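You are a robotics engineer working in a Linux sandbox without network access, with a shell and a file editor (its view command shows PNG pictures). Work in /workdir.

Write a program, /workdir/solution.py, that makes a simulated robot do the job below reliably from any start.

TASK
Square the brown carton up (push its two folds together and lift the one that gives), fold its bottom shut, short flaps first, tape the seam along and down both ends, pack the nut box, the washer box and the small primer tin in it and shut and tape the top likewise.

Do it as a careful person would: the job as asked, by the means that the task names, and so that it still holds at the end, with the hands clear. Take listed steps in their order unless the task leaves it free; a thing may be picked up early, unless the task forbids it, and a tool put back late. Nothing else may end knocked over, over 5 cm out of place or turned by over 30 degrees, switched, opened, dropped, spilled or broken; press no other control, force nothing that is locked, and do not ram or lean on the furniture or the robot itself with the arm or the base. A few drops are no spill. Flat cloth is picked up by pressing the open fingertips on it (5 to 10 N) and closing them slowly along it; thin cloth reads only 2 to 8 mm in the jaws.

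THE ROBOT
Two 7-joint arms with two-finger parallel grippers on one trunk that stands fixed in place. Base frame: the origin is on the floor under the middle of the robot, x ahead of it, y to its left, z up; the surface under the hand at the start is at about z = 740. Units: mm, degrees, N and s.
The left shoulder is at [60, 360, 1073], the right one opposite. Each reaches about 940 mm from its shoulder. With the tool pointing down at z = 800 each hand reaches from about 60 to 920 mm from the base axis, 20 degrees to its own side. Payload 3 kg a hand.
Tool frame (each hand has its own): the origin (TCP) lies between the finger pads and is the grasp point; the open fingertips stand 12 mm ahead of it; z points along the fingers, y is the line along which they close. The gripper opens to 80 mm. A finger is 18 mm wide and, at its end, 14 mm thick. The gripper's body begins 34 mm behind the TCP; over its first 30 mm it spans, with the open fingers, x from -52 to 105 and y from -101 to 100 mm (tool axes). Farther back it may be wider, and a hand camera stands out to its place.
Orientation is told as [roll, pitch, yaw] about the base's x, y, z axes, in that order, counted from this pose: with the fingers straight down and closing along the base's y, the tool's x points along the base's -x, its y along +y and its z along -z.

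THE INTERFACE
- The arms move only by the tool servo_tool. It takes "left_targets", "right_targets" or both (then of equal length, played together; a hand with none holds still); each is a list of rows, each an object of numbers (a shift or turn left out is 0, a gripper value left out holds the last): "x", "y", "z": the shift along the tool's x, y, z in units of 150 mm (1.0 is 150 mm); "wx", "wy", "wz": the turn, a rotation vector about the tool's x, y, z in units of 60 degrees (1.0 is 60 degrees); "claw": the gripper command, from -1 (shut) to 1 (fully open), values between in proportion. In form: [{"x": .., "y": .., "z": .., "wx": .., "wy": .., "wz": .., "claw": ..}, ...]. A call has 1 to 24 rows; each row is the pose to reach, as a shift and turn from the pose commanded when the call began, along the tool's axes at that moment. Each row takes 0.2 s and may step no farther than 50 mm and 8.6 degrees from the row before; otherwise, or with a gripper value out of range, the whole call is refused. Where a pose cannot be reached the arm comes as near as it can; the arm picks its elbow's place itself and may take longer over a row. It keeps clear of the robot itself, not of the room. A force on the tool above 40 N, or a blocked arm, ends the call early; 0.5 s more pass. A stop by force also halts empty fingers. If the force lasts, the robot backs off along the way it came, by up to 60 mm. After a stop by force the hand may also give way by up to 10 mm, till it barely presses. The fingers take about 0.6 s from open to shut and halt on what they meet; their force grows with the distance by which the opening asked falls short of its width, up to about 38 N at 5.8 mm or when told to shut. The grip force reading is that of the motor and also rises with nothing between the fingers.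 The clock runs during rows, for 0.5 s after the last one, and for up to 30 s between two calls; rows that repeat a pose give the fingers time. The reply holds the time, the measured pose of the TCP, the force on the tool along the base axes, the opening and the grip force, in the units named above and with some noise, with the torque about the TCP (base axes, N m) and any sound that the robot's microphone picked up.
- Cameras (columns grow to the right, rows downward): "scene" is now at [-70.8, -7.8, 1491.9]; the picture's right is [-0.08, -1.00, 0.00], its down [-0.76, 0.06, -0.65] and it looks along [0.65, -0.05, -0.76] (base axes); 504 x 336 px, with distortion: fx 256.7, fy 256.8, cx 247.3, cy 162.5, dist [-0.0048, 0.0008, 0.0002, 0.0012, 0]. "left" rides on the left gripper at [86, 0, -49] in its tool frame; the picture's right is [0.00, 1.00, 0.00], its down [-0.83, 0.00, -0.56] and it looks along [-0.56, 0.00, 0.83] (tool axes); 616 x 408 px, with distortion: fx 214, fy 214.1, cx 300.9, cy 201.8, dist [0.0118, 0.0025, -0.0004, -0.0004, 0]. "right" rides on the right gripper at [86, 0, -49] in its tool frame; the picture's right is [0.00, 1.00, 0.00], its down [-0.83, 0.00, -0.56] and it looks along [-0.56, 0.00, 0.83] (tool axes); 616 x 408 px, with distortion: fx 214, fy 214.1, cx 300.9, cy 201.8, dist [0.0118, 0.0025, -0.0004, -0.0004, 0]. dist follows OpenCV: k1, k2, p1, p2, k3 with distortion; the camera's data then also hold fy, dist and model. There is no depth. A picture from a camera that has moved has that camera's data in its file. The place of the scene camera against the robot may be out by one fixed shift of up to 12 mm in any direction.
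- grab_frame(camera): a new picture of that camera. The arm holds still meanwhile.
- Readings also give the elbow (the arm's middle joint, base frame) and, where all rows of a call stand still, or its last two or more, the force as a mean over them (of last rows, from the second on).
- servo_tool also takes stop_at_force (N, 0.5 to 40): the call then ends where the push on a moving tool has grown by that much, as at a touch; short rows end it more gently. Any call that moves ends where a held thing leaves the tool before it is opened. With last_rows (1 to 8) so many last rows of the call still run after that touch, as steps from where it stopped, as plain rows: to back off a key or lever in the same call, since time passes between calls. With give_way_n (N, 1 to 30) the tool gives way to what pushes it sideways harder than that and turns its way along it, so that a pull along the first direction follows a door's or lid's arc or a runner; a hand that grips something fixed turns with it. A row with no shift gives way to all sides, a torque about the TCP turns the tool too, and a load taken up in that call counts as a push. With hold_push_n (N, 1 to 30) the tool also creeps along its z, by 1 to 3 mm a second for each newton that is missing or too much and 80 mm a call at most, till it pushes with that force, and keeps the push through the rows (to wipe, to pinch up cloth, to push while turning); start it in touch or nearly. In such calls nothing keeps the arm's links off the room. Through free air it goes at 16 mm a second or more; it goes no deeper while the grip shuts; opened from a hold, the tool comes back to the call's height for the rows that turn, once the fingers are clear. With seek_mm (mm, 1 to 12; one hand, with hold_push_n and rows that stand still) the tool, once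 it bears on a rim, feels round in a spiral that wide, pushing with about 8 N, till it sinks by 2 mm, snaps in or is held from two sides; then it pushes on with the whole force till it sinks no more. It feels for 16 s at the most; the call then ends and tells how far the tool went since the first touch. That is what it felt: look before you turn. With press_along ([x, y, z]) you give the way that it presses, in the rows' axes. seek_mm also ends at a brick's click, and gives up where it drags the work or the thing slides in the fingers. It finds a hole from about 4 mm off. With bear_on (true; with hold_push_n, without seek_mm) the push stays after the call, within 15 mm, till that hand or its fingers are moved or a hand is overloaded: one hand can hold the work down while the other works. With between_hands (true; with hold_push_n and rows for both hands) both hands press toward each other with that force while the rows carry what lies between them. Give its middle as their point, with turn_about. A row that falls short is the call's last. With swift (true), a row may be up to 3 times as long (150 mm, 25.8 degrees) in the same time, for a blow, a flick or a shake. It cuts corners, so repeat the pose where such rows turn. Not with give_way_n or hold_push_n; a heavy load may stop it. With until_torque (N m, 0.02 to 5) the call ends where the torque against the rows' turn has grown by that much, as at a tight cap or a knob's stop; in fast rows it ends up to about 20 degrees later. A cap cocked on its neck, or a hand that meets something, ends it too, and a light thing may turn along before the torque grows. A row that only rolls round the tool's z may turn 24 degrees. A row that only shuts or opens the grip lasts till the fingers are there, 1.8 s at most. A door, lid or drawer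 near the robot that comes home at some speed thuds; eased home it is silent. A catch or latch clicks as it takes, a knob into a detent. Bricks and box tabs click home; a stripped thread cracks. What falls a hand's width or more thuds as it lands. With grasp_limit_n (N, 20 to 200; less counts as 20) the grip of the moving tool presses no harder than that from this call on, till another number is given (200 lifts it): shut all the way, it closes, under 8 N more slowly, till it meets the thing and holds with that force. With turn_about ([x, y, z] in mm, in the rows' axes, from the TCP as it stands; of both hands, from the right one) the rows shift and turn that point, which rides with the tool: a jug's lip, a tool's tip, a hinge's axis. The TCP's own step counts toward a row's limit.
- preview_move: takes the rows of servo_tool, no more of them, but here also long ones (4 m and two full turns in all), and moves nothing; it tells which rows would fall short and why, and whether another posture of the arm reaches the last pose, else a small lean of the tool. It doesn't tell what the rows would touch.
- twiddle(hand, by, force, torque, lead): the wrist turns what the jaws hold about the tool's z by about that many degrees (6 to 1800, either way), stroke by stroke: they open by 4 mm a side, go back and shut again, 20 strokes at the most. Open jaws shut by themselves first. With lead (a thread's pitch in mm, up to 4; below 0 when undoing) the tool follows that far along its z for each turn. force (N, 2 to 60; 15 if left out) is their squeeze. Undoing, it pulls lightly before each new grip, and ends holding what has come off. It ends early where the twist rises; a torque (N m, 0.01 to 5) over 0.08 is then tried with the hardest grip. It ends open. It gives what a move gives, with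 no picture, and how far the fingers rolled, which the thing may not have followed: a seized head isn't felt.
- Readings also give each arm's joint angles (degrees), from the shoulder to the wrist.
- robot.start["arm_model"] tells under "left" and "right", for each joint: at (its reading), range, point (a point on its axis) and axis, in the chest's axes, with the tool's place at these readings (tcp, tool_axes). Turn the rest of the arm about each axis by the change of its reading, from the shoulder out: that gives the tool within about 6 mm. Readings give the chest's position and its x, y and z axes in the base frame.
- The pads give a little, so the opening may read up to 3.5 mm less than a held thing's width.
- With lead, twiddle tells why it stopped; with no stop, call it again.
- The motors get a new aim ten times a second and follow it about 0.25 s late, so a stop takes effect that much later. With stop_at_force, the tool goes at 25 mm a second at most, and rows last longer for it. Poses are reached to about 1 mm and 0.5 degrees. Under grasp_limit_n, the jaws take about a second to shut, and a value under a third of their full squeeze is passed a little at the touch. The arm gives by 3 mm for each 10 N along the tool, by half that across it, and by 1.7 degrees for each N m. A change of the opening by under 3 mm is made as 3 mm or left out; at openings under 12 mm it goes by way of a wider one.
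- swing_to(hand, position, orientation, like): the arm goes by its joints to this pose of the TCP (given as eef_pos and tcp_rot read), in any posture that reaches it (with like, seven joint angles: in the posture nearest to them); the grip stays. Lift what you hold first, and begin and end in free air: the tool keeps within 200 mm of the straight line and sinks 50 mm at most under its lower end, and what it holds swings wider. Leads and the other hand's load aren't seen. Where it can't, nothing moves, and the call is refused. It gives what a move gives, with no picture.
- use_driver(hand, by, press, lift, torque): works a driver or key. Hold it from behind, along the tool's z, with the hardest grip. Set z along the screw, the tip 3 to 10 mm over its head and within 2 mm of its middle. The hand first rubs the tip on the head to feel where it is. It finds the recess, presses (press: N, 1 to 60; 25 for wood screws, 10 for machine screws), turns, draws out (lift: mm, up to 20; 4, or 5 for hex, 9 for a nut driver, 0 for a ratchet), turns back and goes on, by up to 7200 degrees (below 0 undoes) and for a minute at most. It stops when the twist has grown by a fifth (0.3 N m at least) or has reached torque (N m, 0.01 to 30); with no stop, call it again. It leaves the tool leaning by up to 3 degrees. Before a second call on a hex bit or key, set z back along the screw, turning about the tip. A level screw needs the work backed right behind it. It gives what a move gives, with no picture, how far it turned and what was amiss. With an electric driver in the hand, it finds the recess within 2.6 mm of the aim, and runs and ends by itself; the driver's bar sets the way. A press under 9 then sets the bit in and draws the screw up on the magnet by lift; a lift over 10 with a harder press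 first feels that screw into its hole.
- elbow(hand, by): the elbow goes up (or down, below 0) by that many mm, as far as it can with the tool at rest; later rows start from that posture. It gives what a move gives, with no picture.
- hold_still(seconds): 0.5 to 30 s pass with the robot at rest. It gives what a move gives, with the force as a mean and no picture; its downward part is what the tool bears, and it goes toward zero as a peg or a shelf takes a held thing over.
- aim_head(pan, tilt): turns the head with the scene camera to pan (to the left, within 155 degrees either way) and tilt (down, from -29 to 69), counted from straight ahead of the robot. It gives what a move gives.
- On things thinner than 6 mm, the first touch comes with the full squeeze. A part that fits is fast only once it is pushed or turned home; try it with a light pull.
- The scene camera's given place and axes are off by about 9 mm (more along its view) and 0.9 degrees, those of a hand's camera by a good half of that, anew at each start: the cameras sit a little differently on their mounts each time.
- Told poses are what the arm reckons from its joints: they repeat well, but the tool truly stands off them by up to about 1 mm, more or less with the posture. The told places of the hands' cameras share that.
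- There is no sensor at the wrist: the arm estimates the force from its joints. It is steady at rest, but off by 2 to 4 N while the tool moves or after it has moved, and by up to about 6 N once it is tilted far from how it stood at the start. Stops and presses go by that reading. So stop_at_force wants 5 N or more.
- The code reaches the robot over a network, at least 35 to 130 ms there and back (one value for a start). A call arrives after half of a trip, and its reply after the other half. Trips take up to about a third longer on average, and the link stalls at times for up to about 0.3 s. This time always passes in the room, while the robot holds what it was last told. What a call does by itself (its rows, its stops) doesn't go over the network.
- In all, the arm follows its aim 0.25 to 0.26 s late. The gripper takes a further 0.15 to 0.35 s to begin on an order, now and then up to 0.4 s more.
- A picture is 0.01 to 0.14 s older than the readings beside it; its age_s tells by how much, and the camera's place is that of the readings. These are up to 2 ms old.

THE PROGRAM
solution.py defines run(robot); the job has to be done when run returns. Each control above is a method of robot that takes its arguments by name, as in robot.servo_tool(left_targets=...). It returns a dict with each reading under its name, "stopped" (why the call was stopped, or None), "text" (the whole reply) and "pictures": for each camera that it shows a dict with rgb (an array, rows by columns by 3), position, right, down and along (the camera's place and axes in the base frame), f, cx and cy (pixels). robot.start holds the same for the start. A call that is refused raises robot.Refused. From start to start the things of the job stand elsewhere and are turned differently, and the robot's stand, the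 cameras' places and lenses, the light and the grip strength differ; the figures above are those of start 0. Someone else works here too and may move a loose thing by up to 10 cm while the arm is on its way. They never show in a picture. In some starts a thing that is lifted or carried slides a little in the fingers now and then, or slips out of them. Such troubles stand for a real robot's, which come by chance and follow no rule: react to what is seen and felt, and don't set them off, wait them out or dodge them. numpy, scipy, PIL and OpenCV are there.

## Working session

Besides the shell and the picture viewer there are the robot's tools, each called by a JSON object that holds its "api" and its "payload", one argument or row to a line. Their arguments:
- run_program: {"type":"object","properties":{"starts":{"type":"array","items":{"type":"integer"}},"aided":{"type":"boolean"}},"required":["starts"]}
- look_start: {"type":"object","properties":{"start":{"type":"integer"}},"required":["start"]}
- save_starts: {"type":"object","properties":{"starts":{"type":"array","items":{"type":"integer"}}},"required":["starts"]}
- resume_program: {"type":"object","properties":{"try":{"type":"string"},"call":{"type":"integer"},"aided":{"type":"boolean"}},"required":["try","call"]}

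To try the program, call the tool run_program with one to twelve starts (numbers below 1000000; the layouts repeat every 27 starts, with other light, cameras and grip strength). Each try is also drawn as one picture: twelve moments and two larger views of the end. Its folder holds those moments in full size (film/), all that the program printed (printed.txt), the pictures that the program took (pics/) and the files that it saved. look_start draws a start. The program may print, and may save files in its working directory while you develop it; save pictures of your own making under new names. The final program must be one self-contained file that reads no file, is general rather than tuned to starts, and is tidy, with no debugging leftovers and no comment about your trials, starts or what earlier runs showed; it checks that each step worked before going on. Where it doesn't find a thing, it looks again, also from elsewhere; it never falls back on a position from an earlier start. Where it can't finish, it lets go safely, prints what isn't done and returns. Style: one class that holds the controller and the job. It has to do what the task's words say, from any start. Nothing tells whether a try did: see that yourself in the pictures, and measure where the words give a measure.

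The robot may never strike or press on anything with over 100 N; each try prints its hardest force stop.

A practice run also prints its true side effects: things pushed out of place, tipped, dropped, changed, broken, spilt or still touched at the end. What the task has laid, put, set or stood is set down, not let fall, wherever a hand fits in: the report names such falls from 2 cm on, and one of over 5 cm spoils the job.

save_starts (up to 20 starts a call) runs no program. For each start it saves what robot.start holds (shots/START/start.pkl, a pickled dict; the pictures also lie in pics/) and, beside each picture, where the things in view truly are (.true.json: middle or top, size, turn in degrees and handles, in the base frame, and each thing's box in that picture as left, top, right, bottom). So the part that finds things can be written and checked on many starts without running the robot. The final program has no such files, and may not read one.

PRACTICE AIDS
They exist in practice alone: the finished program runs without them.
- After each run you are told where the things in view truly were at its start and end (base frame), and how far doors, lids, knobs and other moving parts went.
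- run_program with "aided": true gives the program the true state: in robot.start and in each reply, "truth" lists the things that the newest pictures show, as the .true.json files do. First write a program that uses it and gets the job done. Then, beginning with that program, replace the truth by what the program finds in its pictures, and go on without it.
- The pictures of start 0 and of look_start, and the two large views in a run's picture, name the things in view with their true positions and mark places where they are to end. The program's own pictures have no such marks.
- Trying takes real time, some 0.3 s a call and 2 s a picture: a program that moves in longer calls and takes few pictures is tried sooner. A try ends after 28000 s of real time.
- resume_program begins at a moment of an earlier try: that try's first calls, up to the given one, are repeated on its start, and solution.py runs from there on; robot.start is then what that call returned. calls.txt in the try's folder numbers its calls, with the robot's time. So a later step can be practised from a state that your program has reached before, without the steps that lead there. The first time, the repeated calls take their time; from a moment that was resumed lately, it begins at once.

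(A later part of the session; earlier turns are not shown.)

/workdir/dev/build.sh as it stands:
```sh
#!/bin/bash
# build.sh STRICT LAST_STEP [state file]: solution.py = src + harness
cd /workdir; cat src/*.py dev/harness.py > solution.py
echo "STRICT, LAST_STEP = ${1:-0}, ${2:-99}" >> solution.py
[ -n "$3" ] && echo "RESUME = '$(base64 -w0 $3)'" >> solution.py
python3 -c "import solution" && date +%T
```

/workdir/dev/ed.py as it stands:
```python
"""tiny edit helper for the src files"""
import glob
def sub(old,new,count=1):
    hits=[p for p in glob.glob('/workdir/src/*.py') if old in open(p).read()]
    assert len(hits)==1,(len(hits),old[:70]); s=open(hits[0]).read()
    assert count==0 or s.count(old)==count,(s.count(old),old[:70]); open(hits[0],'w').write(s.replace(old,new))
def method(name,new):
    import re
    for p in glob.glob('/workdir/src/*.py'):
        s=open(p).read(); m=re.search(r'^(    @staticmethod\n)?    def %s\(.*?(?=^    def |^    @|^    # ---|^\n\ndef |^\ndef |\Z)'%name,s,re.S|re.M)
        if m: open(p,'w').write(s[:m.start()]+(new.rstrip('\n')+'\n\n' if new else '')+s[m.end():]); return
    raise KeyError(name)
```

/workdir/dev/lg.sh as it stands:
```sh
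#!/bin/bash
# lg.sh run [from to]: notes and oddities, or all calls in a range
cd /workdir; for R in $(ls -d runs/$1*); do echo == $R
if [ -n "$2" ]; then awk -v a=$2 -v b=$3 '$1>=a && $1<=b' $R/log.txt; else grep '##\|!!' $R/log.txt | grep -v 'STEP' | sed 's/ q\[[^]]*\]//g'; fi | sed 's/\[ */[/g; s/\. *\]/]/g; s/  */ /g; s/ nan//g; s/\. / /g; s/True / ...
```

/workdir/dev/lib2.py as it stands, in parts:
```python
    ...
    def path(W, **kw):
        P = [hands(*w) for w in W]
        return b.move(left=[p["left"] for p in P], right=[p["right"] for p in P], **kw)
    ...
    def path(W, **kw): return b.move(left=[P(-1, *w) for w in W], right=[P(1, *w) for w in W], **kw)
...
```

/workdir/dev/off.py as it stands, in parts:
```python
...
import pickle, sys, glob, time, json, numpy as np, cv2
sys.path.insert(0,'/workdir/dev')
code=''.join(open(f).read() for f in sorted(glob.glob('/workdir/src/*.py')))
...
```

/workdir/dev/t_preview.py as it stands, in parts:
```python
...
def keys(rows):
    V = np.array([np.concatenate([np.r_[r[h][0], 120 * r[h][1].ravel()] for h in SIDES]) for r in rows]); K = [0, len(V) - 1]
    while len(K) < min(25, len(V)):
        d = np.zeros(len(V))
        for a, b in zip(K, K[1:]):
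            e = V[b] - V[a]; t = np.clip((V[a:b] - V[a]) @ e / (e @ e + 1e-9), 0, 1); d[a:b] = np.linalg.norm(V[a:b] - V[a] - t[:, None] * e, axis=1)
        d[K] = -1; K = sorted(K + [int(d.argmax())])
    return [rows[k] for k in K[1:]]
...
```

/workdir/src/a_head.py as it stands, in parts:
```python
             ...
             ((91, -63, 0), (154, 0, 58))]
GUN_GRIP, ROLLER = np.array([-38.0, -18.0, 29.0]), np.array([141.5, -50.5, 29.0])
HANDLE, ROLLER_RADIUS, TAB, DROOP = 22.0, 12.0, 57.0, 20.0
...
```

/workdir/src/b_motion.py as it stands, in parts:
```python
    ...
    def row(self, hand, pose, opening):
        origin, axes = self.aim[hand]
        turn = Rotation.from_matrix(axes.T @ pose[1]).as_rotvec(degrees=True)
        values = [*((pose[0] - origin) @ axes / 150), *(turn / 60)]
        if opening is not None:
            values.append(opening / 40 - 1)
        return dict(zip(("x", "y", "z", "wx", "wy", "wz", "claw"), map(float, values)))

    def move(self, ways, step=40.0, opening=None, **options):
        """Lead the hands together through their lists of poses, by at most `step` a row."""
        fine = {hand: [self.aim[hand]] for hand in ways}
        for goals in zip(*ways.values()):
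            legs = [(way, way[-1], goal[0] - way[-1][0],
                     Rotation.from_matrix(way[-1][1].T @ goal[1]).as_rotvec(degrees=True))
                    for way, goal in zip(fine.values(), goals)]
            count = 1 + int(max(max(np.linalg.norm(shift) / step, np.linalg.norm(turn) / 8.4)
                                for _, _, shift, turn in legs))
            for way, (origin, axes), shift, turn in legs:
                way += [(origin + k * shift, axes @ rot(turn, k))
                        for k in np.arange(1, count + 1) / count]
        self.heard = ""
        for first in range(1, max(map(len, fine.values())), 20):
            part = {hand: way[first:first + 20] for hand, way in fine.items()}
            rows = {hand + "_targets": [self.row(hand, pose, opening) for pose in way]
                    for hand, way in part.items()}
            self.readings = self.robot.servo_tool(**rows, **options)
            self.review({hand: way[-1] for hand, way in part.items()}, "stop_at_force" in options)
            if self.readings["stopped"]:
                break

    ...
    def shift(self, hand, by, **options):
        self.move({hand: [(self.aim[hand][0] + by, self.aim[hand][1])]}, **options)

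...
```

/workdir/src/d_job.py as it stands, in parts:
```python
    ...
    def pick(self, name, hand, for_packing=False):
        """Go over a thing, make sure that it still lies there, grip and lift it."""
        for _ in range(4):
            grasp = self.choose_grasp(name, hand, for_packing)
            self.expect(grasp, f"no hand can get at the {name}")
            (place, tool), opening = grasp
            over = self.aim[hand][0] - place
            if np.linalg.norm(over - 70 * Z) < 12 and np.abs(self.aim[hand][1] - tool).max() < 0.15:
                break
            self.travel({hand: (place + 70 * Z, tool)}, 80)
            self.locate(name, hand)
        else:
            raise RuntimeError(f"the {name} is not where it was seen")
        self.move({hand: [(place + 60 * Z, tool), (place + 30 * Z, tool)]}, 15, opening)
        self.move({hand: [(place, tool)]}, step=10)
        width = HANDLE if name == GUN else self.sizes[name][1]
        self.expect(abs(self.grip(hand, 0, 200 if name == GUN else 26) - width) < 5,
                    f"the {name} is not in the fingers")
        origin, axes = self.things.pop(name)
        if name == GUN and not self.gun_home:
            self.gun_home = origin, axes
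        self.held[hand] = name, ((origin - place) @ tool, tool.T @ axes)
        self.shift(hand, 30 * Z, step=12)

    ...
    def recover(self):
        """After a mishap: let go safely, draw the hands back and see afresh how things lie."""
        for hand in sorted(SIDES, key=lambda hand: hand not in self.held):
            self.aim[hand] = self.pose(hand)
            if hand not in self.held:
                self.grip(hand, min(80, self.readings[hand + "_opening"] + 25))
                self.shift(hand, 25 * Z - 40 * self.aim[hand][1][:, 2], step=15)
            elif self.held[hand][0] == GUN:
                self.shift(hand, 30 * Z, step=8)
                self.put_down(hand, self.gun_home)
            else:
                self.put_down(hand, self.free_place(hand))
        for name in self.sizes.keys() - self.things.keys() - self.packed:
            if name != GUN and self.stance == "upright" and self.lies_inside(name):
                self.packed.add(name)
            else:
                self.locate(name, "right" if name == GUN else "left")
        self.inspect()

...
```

{"api": "resume_program", "payload": {
  "try": "067_start12",
  "call": 111,
  "aided": true
}}

```text
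start 12: the program ran to its end; ended at 267 s after 22 calls; force stops 0; side effects: parcel back bottom is still touched; parcel front bottom is still touched; picture: runs/068_start12/film.png
truly, at the start (base frame, mm): nut box middle [540.0, 126.0, 759.0], turned -112.0 degrees; brown carton inside top [651.0, -181.0, 828.0], turned -137.0 degrees; washer box middle [722.0, 37.0, 756.0], turned -117.0 degrees; small primer tin middle [614.0, 237.0, 760.0], turned 70.0 degrees; brown carton back bottom flap middle [493.0, -260.0, 752.0], turned to 0.0 degrees (shut 90.0, open 0.0); brown carton back wall middle [557.0, -329.0, 752.0], turned to 178.0 degrees (shut 90.0, open 0.0); brown carton right bottom flap middle [470.0, -287.0, 745.0], turned to -0.0 degrees (shut 90.0, open 0.0); brown carton front bottom flap middle [617.0, -145.0, 742.0], turned to 0.0 degrees (shut 90.0, open 0.0); brown carton back top flap middle [621.0, -398.0, 752.0], turned to 0.0 degrees (shut 90.0, open 0.0); brown carton left bottom flap middle [646.0, -124.0, 749.0], turned to 0.0 degrees (shut 90.0, open 0.0); brown carton left wall middle [707.0, -190.0, 749.0], turned to 2.0 degrees (shut 90.0, open 0.0); brown carton front top flap middle [745.0, -282.0, 742.0], turned to 0.0 degrees (shut 90.0, open 0.0); brown carton left top flap middle [768.0, -256.0, 749.0], turned to 0.0 degrees (shut 90.0, open 0.0)
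truly, at the end (base frame, mm): brown carton middle [613.0, -272.0, 876.0], turned 8.0 degrees; nut box middle [540.0, 126.0, 759.0], turned -112.0 degrees; brown carton inside top [601.0, -187.0, 921.0], turned 8.0 degrees; washer box middle [740.0, 189.0, 756.0], turned -20.0 degrees; small primer tin middle [614.0, 237.0, 760.0], turned 70.0 degrees; brown carton left bottom flap middle [523.0, -198.0, 924.0], turned to 89.6 degrees (shut 90.0, open 0.0); brown carton left wall middle [480.0, -204.0, 876.0], turned to 89.8 degrees (shut 90.0, open 0.0); red tape gun middle [640.0, -641.0, 769.0], turned 1.0 degrees; brown carton back bottom flap middle [595.0, -143.0, 930.0], turned to 86.7 degrees (shut 90.0, open 0.0); brown carton front bottom flap middle [607.0, -230.0, 930.0], turned to 86.8 degrees (shut 90.0, open 0.0); brown carton back wall middle [589.0, -101.0, 876.0], turned to 90.2 degrees (shut 90.0, open 0.0); brown carton left top flap middle [480.0, -204.0, 787.0], turned to 0.0 degrees (shut 90.0, open 0.0); brown carton right bottom flap middle [679.0, -175.0, 924.0], turned to 89.5 degrees (shut 90.0, open 0.0); brown carton back top flap middle [589.0, -102.0, 783.0], turned to 1.4 degrees (shut 90.0, open 0.0); brown carton right wall middle [722.0, -169.0, 876.0], turned to 89.8 degrees (shut 90.0, open 0.0)
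truly, parts that move: brown carton back bottom flap turns from 90 (shut) to 0 (open) degrees: 0 at the start, 0 to 90 on the way, 86.7 at the end; brown carton back wall turns from 90 (shut) to 0 (open) degrees: 178 at the start, 90.1 to 178 on the way, 90.2 at the end; brown carton right bottom flap turns from 90 (shut) to 0 (open) degrees: -0 at the start, -0 to 89.7 on the way, 89.5 at the end; brown carton front bottom flap turns from 90 (shut) to 0 (open) degrees: 0 at the start, 0 to 90 on the way, 86.8 at the end; brown carton back top flap turns from 90 (shut) to 0 (open) degrees: 0 at the start, 0 to 1.6 on the way, 1.4 at the end; brown carton left bottom flap turns from 90 (shut) to 0 (open) degrees: 0 at the start, 0 to 89.7 on the way, 89.6 at the end; brown carton left wall turns from 90 (shut) to 0 (open) degrees: 2 at the start, 2 to 89.9 on the way, 89.8 at the end; brown carton front top flap turns from 90 (shut) to 0 (open) degrees: 0 at the start, 0 to 2.3 on the way, 1.1 at the end
lift 251.4 turn 0.1 [-38.1  17.3  -0.2] [29. 40. 15.]
lift2 253.2 turn 0.1 [-38.1  17.   -0.2] [14. 44. 17.]
wait 257.9 turn 0.1 [-38.1  17.   -0.6] [11. 43. 14.]
up20 259.6 turn -0.0 [-37.7  17.3   0.2] [29. 50. 27.]
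down20 261.3 turn 0.1 [-38.2  17.3   0.5] [41. 22.  6.]
up35 262.6 turn -0.0 [-38.2  16.9   0.1] [18. 19. 22.]
down35 263.8 turn 0.2 [-38.3  17.6   0.1] [16. 19. 25.]
up49 264.9 turn 18.7 [-37.2  17.2  13. ] [ 9. 30. 24.]
Traceback (most recent call last):
  File "solution.py", line 1434, in run
    try: experiment(Trial(robot))
         ~~~~~~~~~~^^^^^^^^^^^^^^
  File "solution.py", line 1426, in experiment
    s.shift("right", -97 * Z, step=step); tilt(f"down{step}")
    ~~~~~~~^^^^^^^^^^^^^^^^^^^^^^^^^^^^^
  File "solution.py", line 229, in shift
    self.move({hand: [(self.aim[hand][0] + by, self.aim[hand][1])]}, **options)
    ~~~~~~~~~^^^^^^^^^^^^^^^^^^^^^^^^^^^^^^^^^^^^^^^^^^^^^^^^^^^^^^^^^^^^^^^^^^
  File "solution.py", line 205, in move
    self.review({hand: way[-1] for hand, way in part.items()}, "stop_at_force" in options)
    ~~~~~~~~~~~^^^^^^^^^^^^^^^^^^^^^^^^^^^^^^^^^^^^^^^^^^^^^^^^^^^^^^^^^^^^^^^^^^^^^^^^^^^
  File "solution.py", line 224, in review
    raise RuntimeError(f"the {lost[0]} slipped out of the fingers")
RuntimeError: the tape gun slipped out of the fingers
```

```bash
cd /workdir; cat > /tmp/t.py <<'E'
import sys; sys.path.insert(0,'/workdir/dev')
from ed import *
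sub("np.array([-38.0, -18.0, 29.0])","np.array([-30.5, -18.0, 29.0])")
sub('''        fine = {hand: [self.aim[hand]] for hand in ways}
''','''        fine = {hand: [self.aim[hand]] for hand in ways}
        step, swing = (min(step, 16), 4.5) if self.held.keys() & ways.keys() else (step, 8.4)
''')
sub("np.linalg.norm(turn) / 8.4)","np.linalg.norm(turn) / swing)")
sub("by at most `step` a row.\"\"\"","by at most `step` a row.\n\n        A load is led more gently, since a jerk would turn it in the fingers.\n        \"\"\"")
sub("self.shift(hand, 30 * Z, step=12)","self.shift(hand, 30 * Z, step=8)")
E
python3 /tmp/t.py; dev/build.sh 1 99 runs/059_start12/state102.z
```

```text
09:34:47
```

{"api": "resume_program", "payload": {
  "try": "059_start12",
  "call": 102,
  "aided": true
}}

```text
start 12: the program ran to its end; ended at 616 s after 173 calls; force stops 1, the hardest at 47 N; side effects: parcel back top is still touched; parcel front top is still touched; parcel gun is still touched; picture: runs/069_start12/film.png
truly, at the start (base frame, mm): nut box middle [540.0, 126.0, 759.0], turned -112.0 degrees; brown carton inside top [651.0, -181.0, 828.0], turned -137.0 degrees; washer box middle [722.0, 37.0, 756.0], turned -117.0 degrees; small primer tin middle [614.0, 237.0, 760.0], turned 70.0 degrees; brown carton back bottom flap middle [493.0, -260.0, 752.0], turned to 0.0 degrees (shut 90.0, open 0.0); brown carton back wall middle [557.0, -329.0, 752.0], turned to 178.0 degrees (shut 90.0, open 0.0); brown carton right bottom flap middle [470.0, -287.0, 745.0], turned to -0.0 degrees (shut 90.0, open 0.0); brown carton front bottom flap middle [617.0, -145.0, 742.0], turned to 0.0 degrees (shut 90.0, open 0.0); brown carton back top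 flap middle [621.0, -398.0, 752.0], turned to 0.0 degrees (shut 90.0, open 0.0); brown carton left bottom flap middle [646.0, -124.0, 749.0], turned to 0.0 degrees (shut 90.0, open 0.0); brown carton left wall middle [707.0, -190.0, 749.0], turned to 2.0 degrees (shut 90.0, open 0.0); brown carton front top flap middle [745.0, -282.0, 742.0], turned to 0.0 degrees (shut 90.0, open 0.0); brown carton left top flap middle [768.0, -256.0, 749.0], turned to 0.0 degrees (shut 90.0, open 0.0)
truly, at the end (base frame, mm): brown carton middle [596.0, -252.0, 792.0], turned -175.0 degrees; brown carton right top flap middle [509.0, -172.0, 839.0], turned to 89.7 degrees (shut 90.0, open 0.0); red tape gun middle [795.0, -151.0, 948.0], turned -175.0 degrees; brown carton right wall middle [466.0, -176.0, 792.0], turned to 89.8 degrees (shut 90.0, open 0.0); brown carton front top flap middle [592.0, -209.0, 844.0], turned to 88.3 degrees (shut 90.0, open 0.0); brown carton back top flap middle [583.0, -122.0, 844.0], turned to 88.7 degrees (shut 90.0, open 0.0); brown carton back wall middle [579.0, -79.0, 792.0], turned to 90.2 degrees (shut 90.0, open 0.0); brown carton left top flap middle [666.0, -158.0, 839.0], turned to 89.6 degrees (shut 90.0, open 0.0); brown carton left wall middle [709.0, -154.0, 792.0], turned to 89.8 degrees (shut 90.0, open 0.0); carton leaflet middle [967.0, -318.0, 873.0], turned -87.0 degrees
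truly, parts that move: brown carton back bottom flap turns from 90 (shut) to 0 (open) degrees: 0 at the start, 0 to 90.3 on the way, 90 at the end; brown carton back wall turns from 90 (shut) to 0 (open) degrees: 178 at the start, 90.1 to 178 on the way, 90.2 at the end; brown carton right bottom flap turns from 90 (shut) to 0 (open) degrees: -0 at the start, -0 to 90 on the way, 89.7 at the end; brown carton front bottom flap turns from 90 (shut) to 0 (open) degrees: 0 at the start, 0 to 90.3 on the way, 90 at the end; brown carton back top flap turns from 90 (shut) to 0 (open) degrees: 0 at the start, 0 to 90 on the way, 88.7 at the end; brown carton left bottom flap turns from 90 (shut) to 0 (open) degrees: 0 at the start, 0 to 90 on the way, 89.7 at the end; brown carton left wall turns from 90 (shut) to 0 (open) degrees: 2 at the start, 2 to 89.9 on the way, 89.8 at the end; brown carton front top flap turns from 90 (shut) to 0 (open) degrees: 0 at the start, -0.2 to 90.3 on the way, 88.3 at the end
Trying to tape the top: stopped in row 7 (left hand): the force on the tool passed its limit at 47 N (the readings are from after the stop) (hand on the other arm); the commanded pose is now the measured one.
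```

```bash
cd /workdir; W=220 dev/lg.sh 069
```

```text
== runs/069_start12
106 measure tape gun m1.00 e0.39 [674.3 -627.1 -7] err [0.3 -0.1 0] tilt 0
111 measure tape gun m0.85 e0.37 [675.1 -627.5 -7.1] err [1.1 -0.5 -0.1] tilt 0
119 hold tape gun e0.45 n70 [-0.6 0.1 -0.7 0.2]
123 extra 0
132 extra 0
134 306s run_gun<tape_seam R[386 -214 1024] F[-3.6 -0.7 -6.5] o22 g24 !! heard: snap
145 measure tape gun m0.68 e0.37 [675.2 -629.1 -7.3] err [0.2 -0.1 -0.3] tilt 0
149 carton e0.22 e0.22 n779 [604.5 -187.4 8.3 90.3 82.6 88.8 92.2 102.1] drift [3.4 -3.3 0.3] err [2 -1.4 -0.7 1 -7.6 -1.2 1.9 12.1] 1s
149 tape 27 [13 13 14 14 14 15 14 15 15 15 15 14 13 13 13 12 12 12 14 15 14 15 15 17 17 17 17]
160 carton e0.28 e0.28 n742 [607.3 -185.8 8.7 89.8 -1 -0.1 1.2 -0.5] drift [2.7 1.6 0.4] err [0.8 1.7 0.7 -0.5 -1.6 -0.1 0.6 -0.5] 1s
169 carton e0.27 e0.27 n1012 [566 -171.7 -76 90.3 -0.5 0.5 0 -0.7] drift [0.5 1.2 0] err [1 -0.7 0 0.2 -0.4 0.5 -0.6 -0.7] 2s
172 measure nut box m0.97 e0.37 [541.4 126.5 68.4] err [1.4 0.5 0.4] tilt 0
179 hold nut box e0.41 n124 [0.1 -0 1 0.6]
185 share blue 0.054
189 measure washer box m0.96 e0.38 [741.2 191 159.9] err [1.2 2 -0.1] tilt 0
196 hold washer box e0.46 n106 [-2.2 1.1 0.5 -0.9]
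202 share yellow 0.027
205 measure small primer tin m1.00 e0.30 [615.4 237.5 0] err [1.4 0.5 0] tilt 0
213 hold small primer tin e0.27 n74 [-5.8 -0.1 4 -1.4]
219 share green 0.047
228 carton e0.25 e0.25 n875 [566 -171 -76.1 90.5 -0.5 62.3 -0.3 61.5] drift [0.1 0.7 -0.1] err [0.5 0 -0.1 0.5 -0.4 0.8 -0.9 0.7] 1s
237 carton e0.30 e0.30 n580 [586.8 -167.3 3.5 90.1 0.3 60.5 -0.2 60.6] drift [3.3 -0.6 -1.5] err [0.3 -0.3 0.5 -0.5 0.4 -0.9 -0.8 -0.2] 1s
256 carton e0.27 e0.27 n487 [588 -165.6 5 90 46.9 87.1 34.6 86.2] drift [1.2 1.7 1.5] err [1 -0.1 0 -0.3 0.4 -0 -0.4 -0.7] 1s
258 measure tape gun m1.00 e0.40 [675.2 -628.6 -7.2] err [0.2 0.4 -0.2] tilt 0
263 measure tape gun m0.85 e0.37 [676.4 -629.2 -7.3] err [1.4 -0.2 -0.3] tilt 0
272 hold tape gun e0.44 n70 [-1.1 -0 -0.4 0.3]
273 616s run_gun<tape_seam R[780 -152 978] F[-2.1 -0.2 -7.9] o22 g24 !! the right forearm leant on something, up to 25 N stopped in row 7 (left hand): the force on the tool passed its limit at 47 N (the readings are from
273 RECOVER
```

```bash
cd /workdir && wc src/*.py && cat src/a_head.py src/b_motion.py
```

```text
  169  1043  7231 src/a_head.py
  204  1363 11719 src/b_motion.py
  380  2471 21639 src/c_vision.py
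  578  3647 30295 src/d_job.py
 1331  8524 70884 total
"""Erect a flat carton, tape its bottom, pack three things in it, shut and tape its top.

Lengths are in mm and angles in degrees. A pose is (position, axes) in the base frame.
The carton's axes are u (along its long walls), d (across them, level) and Z (up).
"""
from functools import cache
from itertools import combinations, product

import cv2
import numpy as np
from scipy.ndimage import gaussian_filter1d
from scipy.optimize import least_squares
from scipy.spatial.transform import Rotation

X, Y, Z = np.eye(3)
SIDES = {"left": 1, "right": -1}
DOWN = np.diag([-1.0, 1.0, -1.0])
TABLE = 740.0

# The robot: fingertip, wrist, usable span from shoulder to wrist, and the hand as boxes.
TIP, WRIST_BACK, WRIST_ASIDE, SPAN = 12.4, 207.0, 88.0, (170.0, 706.0)
HAND_BOXES = [((-22, -102, -118), (22, 102, -35)), ((-52, -22, -80), (-20, 22, -44)),
              ((20, -22, -72), (105, 22, -45)), ((-50, -50, -260), (50, 50, -118))]

# The carton: inner half sizes, board, flap, and the hinges' distance from the walls' middle.
HALF_LONG, HALF_WIDE, BOARD, FLAP = 120.0, 85.0, 3.3, 86.5
LONG_HINGE, SHORT_HINGE = 50.5, 47.0
END, LID = HALF_LONG + BOARD, LONG_HINGE + BOARD / 2
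MIDDLE = {"lying": HALF_WIDE + BOARD, "bottom up": 136.5, "upright": LID}
RACK, SHORT_FLAPS, FRONT, BACK = 3, [5, 7], 4, 6
FLAT = 2.0

# The loose things: sizes, and places on the gun counted from the middle of its underside.
NUTS, WASHERS, TIN, GUN = "nut box", "washer box", "small primer tin", "tape gun"
GOODS = (NUTS, WASHERS, TIN)
SIZES = {NUTS: (85, 52, 38), WASHERS: (75, 48, 32), TIN: (54, 54, 40), GUN: (307, 125, 58)}
GUN_BOXES = [((-153, -29, 0), (-16, -7, 50)), ((-16, -50, 0), (91, 63, 58)),
             ((91, -63, 0), (154, 0, 58))]
GUN_GRIP, ROLLER = np.array([-30.5, -18.0, 29.0]), np.array([141.5, -50.5, 29.0])
HANDLE, ROLLER_RADIUS, TAB, DROOP = 22.0, 12.0, 57.0, 20.0
LEAFLET, LANE_EDGE = (430, 270), 85.0

# The part of the room that is mapped from above: its corner, cell size and cell counts.
MAP_CORNER, CELL, MAP_SHAPE = np.array([200.0, -950.0]), 2.0, (475, 725)
MAP_GRID = (np.indices(MAP_SHAPE).reshape(2, -1).T * CELL + MAP_CORNER) @ np.eye(2, 3) + TABLE * Z

# Colours as log(red / green) and log(green / blue), counted from the colour of the table.
COLOURS = {"brown": (0, 0), "grey": (-0.14, -0.19), "blue": (-0.48, -0.58), "green": (-0.45, 0.06),
           "yellow": (0.02, 0.66), "red": (0.7, -0.14), "orange": (0.2, 0.42)}
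LAYERS = [*COLOURS, "dark", "plain"]

# Pixels beside a stroke in which its edge is sought, and the least scores that count as found.
OFFSETS = np.linspace(-50, 50, 201)
MATCH, CLEAR, SURE = 0.4, 0.1, 0.16

# Where the left and the right hand stop to look over the table: y, and the camera's heading.
SURVEY = [((330, 90), (-660, 270)), ((110, 90), (-400, 270)),
          ((20, 235), (-300, 100)), ((200, 250), (-500, 90))]

# How things look from above: the height and yaws to search, and rectangles for each layer.
PATTERNS = {
    "flat carton": (11, range(-176, 0, 3), [
        ("dark", [((50, 55), (50, 130))]), ("dark", [((50, -130), (50, -55))]),
        ("dark", [((115, 5), (225, 28))]),
        ("plain", [((-110, -125), (35, 125)), ((65, -125), (280, -30)), ((65, 40), (280, 125))])]),
    "leaflet": (0, range(-30, 31, 2), [
        ("grey", [((2, -208), (24, 208))]),
        ("brown", [((-24, -208), (-2, 208)), ((-4, -250), (10, -220)), ((-4, 220), (10, 250))])]),
    NUTS: (38, range(0, 180, 10), [
        ("grey", [((-30, -17), (30, 17))]), ("blue", [((38, -22), (38, 22)), ((-38, 23), (38, 23))]),
        ("blue", [((-38, -22), (-38, 22)), ((-38, -23), (38, -23))])]),
    WASHERS: (32, range(0, 180, 10), [
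        ("grey", [((-26, -15), (26, 15))]), ("yellow", [((34, -20), (34, 20)), ((-34, 21), (34, 21))]),
        ("yellow", [((-34, -20), (-34, 20)), ((-34, -21), (34, -21))])]),
    TIN: (40, [0], [
        ("green", [((-13, -13), (13, 13))]),
        ("grey", [((24, -8), (24, 8)), ((-24, -8), (-24, 8)), ((-8, 24), (8, 24)), ((-8, -24), (8, -24))])]),
    GUN: (52, range(-180, 180, 4), [
        ("red", [((14, -15), (62, 33))]), ("red", [((-148, -26), (-28, -10))]),
        ("orange", [((83, -6), (83, 24)), ((-8, -6), (-8, 24)), ((23, 55), (53, 55)), ((23, -37), (53, -37))])]),
}


def unit(v):
    return v / np.linalg.norm(v, axis=-1, keepdims=True)


def cos(angle):
    return np.cos(np.radians(angle))


def sin(angle):
    return np.sin(np.radians(angle))


def rot(axis, angle):
    return Rotation.from_rotvec(axis * angle, degrees=True).as_matrix()


def frame(z, x):
    """Tool axes with the fingers along z and the camera on the side of x."""
    x = unit(x - z * (x @ z))
    return np.column_stack([x, np.cross(z, x), z])


def placed(pose, points):
    return pose[0] + np.asarray(points, float) @ pose[1].T


def box_points(boxes, pitch=15.0):
    """Points that fill boxes given by their two far corners."""
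    grids = [np.meshgrid(*[np.linspace(a, b, 2 + int(abs(b - a) / pitch)) for a, b in zip(*box)])
             for box in boxes]
    return np.vstack([np.stack(grid, -1).reshape(-1, len(grid)) for grid in grids])


@cache
def box_edges(box, pitch):
    """Short strokes, as pairs of points, along the edges of a box."""
    strokes = []
    for axis, (low, high) in enumerate(zip(*box)):
        stations = [set(ends) for ends in zip(*box)]
        stations[axis] = np.linspace(low, high, 2 + int((high - low) / pitch))[1:-1]
        strokes += [(point, point + np.eye(3)[axis]) for point in product(*stations)]
    return np.array(strokes)


def ring(centre, radius):
    """Short strokes along a level circle."""
    angles = np.arange(0, 360, 10)[:, None] + np.array([0, 1])
    return centre + radius * np.stack([cos(angles), sin(angles), 0 * angles], -1)


def standing(x, y, yaw):
    """The pose of a thing that stands on the table."""
    return np.array([x, y, TABLE]), rot(Z, yaw)


def cells(points):
    """Rows and columns of the map under these points."""
    index = np.rint((points[..., :2] - MAP_CORNER) / CELL).astype(int)
    return tuple(np.moveaxis(np.clip(index, 0, np.array(MAP_SHAPE) - 1), -1, 0))


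class CartonPacker:
    """Moves the arms, finds things in the pictures and does the job step by step."""

    def __init__(self, robot):
        self.robot = robot
        self.readings = robot.start
        self.arms = robot.start["arm_model"]
        self.chest = np.array(robot.start["chest position"], float)
        self.aim = {hand: self.pose(hand) for hand in SIDES}
        self.heard = ""
        self.mounts = {hand: np.zeros(6) for hand in SIDES}
        self.table_colour = {}
        self.views = []
        self.random = np.random.default_rng(0)
        self.backdrop = np.full(MAP_SHAPE, TABLE, np.float32)
        self.table_edge = None
        self.on_table = None
        self.things = {}    # name: pose of each thing that lies loose on the table
        self.sizes = dict(SIZES)
        self.held = {}      # hand: (name, pose in the tool's axes)
        self.packed = set()
        self.stance = "lying"
        self.carton = None  # x, y, yaw, corner angle, then front, right, back and left flap
        self.gun_home = None  # where the gun lay, for as long as it is away from there

    # ------------------------------------------------------------------ arms

    def pose(self, hand):
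        turn = Rotation.from_euler("xyz", self.readings[hand + "_tcp_rot"], degrees=True)
        return np.array(self.readings[hand + "_eef_pos"], float), turn.as_matrix() @ DOWN

    def force(self, hand):
        return np.array(self.readings[hand + "_contact_force"], float)

    def row(self, hand, pose, opening):
        origin, axes = self.aim[hand]
        turn = Rotation.from_matrix(axes.T @ pose[1]).as_rotvec(degrees=True)
        values = [*((pose[0] - origin) @ axes / 150), *(turn / 60)]
        if opening is not None:
            values.append(opening / 40 - 1)
        return dict(zip(("x", "y", "z", "wx", "wy", "wz", "claw"), map(float, values)))

    def move(self, ways, step=40.0, opening=None, **options):
        """Lead the hands together through their lists of poses, by at most `step` a row.

        A load is led more gently, since a jerk would turn it in the fingers.
        """
        fine = {hand: [self.aim[hand]] for hand in ways}
        step, swing = (min(step, 16), 4.5) if self.held.keys() & ways.keys() else (step, 8.4)
        for goals in zip(*ways.values()):
            legs = [(way, way[-1], goal[0] - way[-1][0],
                     Rotation.from_matrix(way[-1][1].T @ goal[1]).as_rotvec(degrees=True))
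                    for way, goal in zip(fine.values(), goals)]
            count = 1 + int(max(max(np.linalg.norm(shift) / step, np.linalg.norm(turn) / swing)
                                for _, _, shift, turn in legs))
            for way, (origin, axes), shift, turn in legs:
                way += [(origin + k * shift, axes @ rot(turn, k))
                        for k in np.arange(1, count + 1) / count]
        self.heard = ""
        for first in range(1, max(map(len, fine.values())), 20):
            part = {hand: way[first:first + 20] for hand, way in fine.items()}
            rows = {hand + "_targets": [self.row(hand, pose, opening) for pose in way]
                    for hand, way in part.items()}
            self.readings = self.robot.servo_tool(**rows, **options)
            self.review({hand: way[-1] for hand, way in part.items()}, "stop_at_force" in options)
            if self.readings["stopped"]:
                break

    def review(self, goals, touch_expected):
        """Note sounds, lost loads and the hands' new aims; raise if the call went wrong."""
        text, stopped = self.readings["text"], self.readings["stopped"]
        self.heard += "".join(line for line in text.splitlines() if line.startswith("heard"))
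        lost = [self.held.pop(hand)[0] for hand in list(self.held)
                if self.readings[hand + "_opening"] < 12
                or (hand in goals and "left the tool" in (stopped or ""))]
        missed = False
        for hand, goal in goals.items():
            place, axes = self.pose(hand)
            miss = np.linalg.norm(place - goal[0]) + 100 * np.abs(axes - goal[1]).max()
            short = f"{hand} hand out of reach" in text
            self.aim[hand] = (place, axes) if stopped or (short and miss > 3) else goal
            missed |= short and miss > 15
        if lost:
            raise RuntimeError(f"the {lost[0]} slipped out of the fingers")
        if missed or (stopped and not touch_expected):
            raise RuntimeError(stopped or "a pose was out of reach")

    def shift(self, hand, by, **options):
        self.move({hand: [(self.aim[hand][0] + by, self.aim[hand][1])]}, **options)

    def grip(self, hand, opening, squeeze=200):
        self.move({hand: [self.aim[hand]] * 2}, opening=opening, grasp_limit_n=squeeze)
        return self.readings[hand + "_opening"]

    def forward(self, hand, joints):
        """The tool's pose and the joints' points and axes at these joint angles."""
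        arm, turn, shift, points, axes = self.arms[hand], np.eye(3), self.chest, [], []
        for axis, point, angle in zip(arm["axis"], arm["point"], np.radians(joints - arm["at"])):
            points.append(turn @ point + shift)
            axes.append(turn @ axis)
            turn = turn @ cv2.Rodrigues(np.array(axis) * angle)[0]
            shift = points[-1] - turn @ point
        tool = turn @ np.transpose(arm["tool_axes"])
        return turn @ arm["tcp"] + shift, tool, np.array(points), np.array(axes)

    def posture(self, hand, pose):
        """Joint angles for a pose, with the elbow up and the joints far from their ends."""
        arm, found = self.arms[hand], []
        low, high = np.transpose(arm["range"])
        wrist, sense = pose[0] - WRIST_BACK * pose[1][:, 2] - arm["point"][0], arm["axis"][0][2]
        for forearm in (0, 110, -110):
            bearing = sense * np.degrees(np.arctan2(wrist[1], wrist[0]))
            joints = np.array([bearing, 20, 0, 110, forearm, 70, -45])
            tool = self.forward(hand, joints)[1]
            x = Rotation.align_vectors(tool[:, 2], pose[1][:, 2])[0].apply(pose[1][:, 0]) @ tool
            joints[6] += sense * np.degrees(np.arctan2(x[1], x[0]))
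            for count in range(60):
                place, tool, points, axes = self.forward(hand, joints)
                miss = np.r_[(pose[0] - place) / 300, cv2.Rodrigues(pose[1] @ tool.T)[0].ravel()]
                slope = np.vstack([np.cross(axes, place - points).T / 300, axes.T])
                inverse = slope.T @ np.linalg.inv(slope @ slope.T + 1e-3 * np.eye(6))
                used = (2 * joints - low - high) / (high - low)
                ease = -0.25 * (used ** 5 + 0.25 * np.eye(7)[2] * used) * (count < 50)
                change = inverse @ (miss - slope @ ease) + ease
                change /= max(1.0, 4 * np.abs(change).max())
                joints = np.clip(joints + np.degrees(change), low, high)
            found.append((100 * np.linalg.norm(miss) + np.sum(used ** 6) + 0.75 * used[2] ** 2,
                          joints))
        return min(found, key=lambda pair: pair[0])[1]

    def span(self, hand, place, fingers):
        """Distance from shoulder to wrist with the TCP at `place` and the fingers that way."""
        arm = place - WRIST_BACK * fingers - self.chest - self.arms[hand]["point"][0]
        across = np.linalg.norm(np.cross(arm, fingers), axis=-1)
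        return np.hypot(arm @ fingers, across - WRIST_ASIDE)

    def bulk(self, name):
        """Boxes that enclose a thing, in its own axes."""
        length, width, height = self.sizes[name]
        whole = (-length / 2, -width / 2, 0), (length / 2, width / 2, height)
        return GUN_BOXES if name == GUN else [whole]

    @staticmethod
    def hand_boxes(opening):
        half = opening / 2
        finger = np.array([((-9, half, -10), (9, half + 14, TIP)),
                           ((-10, half, -35), (10, half + 32, -14))])
        return [*HAND_BOXES, *finger, *(finger * (1, -1, 1))]

    def relief(self, margin, without=None):
        """A map of the heights of all that stands on the table, grown sideways by `margin`."""
        solids = [placed(pose, box_points([box], 999)) for name, pose in self.things.items()
                  if name != without for box in self.bulk(name)]
        if self.carton is not None and without != "carton":
            solids.append(self.carton_shape(self.carton)[0][:, 0])
        heights = self.backdrop
        for corners in solids:
            outline = cv2.convexHull(np.int32(np.column_stack(cells(corners)[::-1])))
            block = cv2.fillConvexPoly(np.zeros_like(heights), outline, corners[:, 2].max())
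            heights = np.maximum(heights, block)
        size = 1 + 2 * round(margin / CELL)
        return cv2.dilate(heights, cv2.getStructuringElement(cv2.MORPH_ELLIPSE, (size, size)))

    def travel(self, goals, opening=None):
        """Take hands to poses over whatever is in the way, turning them as the joints allow."""
        heights, plans, count = self.relief(40), {}, 2
        for hand, goal in goals.items():
            now = np.array(self.readings[hand + "_joint angles"], float)
            plans[hand] = now, self.posture(hand, goal) - now
            tools = Rotation.from_matrix([self.forward(hand, now + k * plans[hand][1])[1]
                                          for k in np.linspace(0, 1, 9)])
            turn = 8 * np.degrees((tools[:-1].inv() * tools[1:]).magnitude()).max()
            distance = np.linalg.norm(goal[0] - self.aim[hand][0])
            count = max(count, 2 + int(max(turn / 8, distance / 40)))
        ways = {}
        for hand, (now, change) in plans.items():
            body, share = box_points(self.hand_boxes(80)), np.linspace(0, 1, count)
            if hand in self.held:
                name, in_hand = self.held[hand]
                load = placed(in_hand, box_points(self.bulk(name)))
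                body = np.vstack([body, load, load @ rot(Y, -DROOP)])
            (start, first), (end, last) = self.aim[hand], goals[hand]
            tools = [first, *[self.forward(hand, now + k * change)[1] for k in share[1:-1]], last]
            ways[hand] = [self.cleared(hand, start + k * (end - start), tool, body, heights)
                          for k, tool in zip(share, tools)] + [goals[hand]]
        self.move(ways, 49, opening)
        for hand in goals:
            if np.linalg.norm(self.pose(hand)[0] - self.aim[hand][0]) > 1.5:
                self.aim[hand] = self.pose(hand)[0], self.aim[hand][1]

    def cleared(self, hand, place, tool, body, heights):
        """The pose raised till the hand clears the relief, and drawn in till it is in reach."""
        tool = frame(unit(tool[:, 2]), tool[:, 0])
        inward = unit((self.chest + self.arms[hand]["point"][0] - place) * (1, 1, 0))
        for _ in range(2):
            points = placed((place, tool), body)
            place = place + Z * max(0.0, np.max(heights[cells(points)] + 22 - points[:, 2]))
            for _ in range(4):
                place = place + inward * max(0.0, self.span(hand, place, tool[:, 2]) - SPAN[1])
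        return place, tool

    def best_spot(self, region, yaws, rests, needs, poses, without="carton"):
        """The x, y, yaw in a region with the most room and reach to spare for some work.

        In the axes of the spot: `rests` are points that have to be over the table, `needs`
        rectangles that have to be free, and `poses` (hand, pose) pairs to be reached.
        """
        free = (self.relief(0, without) < TABLE + 1) & self.on_table.any(0)
        room = CELL * (cv2.distanceTransform(np.uint8(free), cv2.DIST_L2, 5)
                       - cv2.distanceTransform(np.uint8(~free), cv2.DIST_L2, 5))
        spots = box_points([region], 6) @ np.eye(2, 3)
        needs, found = box_points(needs, 20) @ np.eye(2, 3), []
        for yaw in yaws:
            turn = rot(Z, yaw)
            off_middle = np.linalg.norm(spots - spots.mean(0), axis=1) + 3 * abs(yaw - np.mean(yaws))
            spare = [room[cells(spots[:, None] + needs @ turn.T)].min(1), 50 - off_middle / 6,
                     spots[:, 0] + np.min(np.array(rests) @ turn[0, :2]) - self.table_edge]
            for hand, (place, tool) in poses:
                span = self.span(hand, spots + turn @ place, turn @ tool[:, 2])
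                spare += [1.5 * (SPAN[1] - span) + 10, span - SPAN[0] + 20]
            risk = np.exp(-np.array(spare) / 12).sum(0)
            found.append((risk.min(), *spots[risk.argmin(), :2], yaw))
        return np.array(min(found)[1:])

    def park(self, *hands):
        """Take hands high up to their own sides, out of the way."""
        self.travel({hand: (np.array([520, 400 * SIDES[hand] - 100, TABLE + 330]),
                            frame(-Z, SIDES[hand] * Y - X)) for hand in hands}, 80)
```

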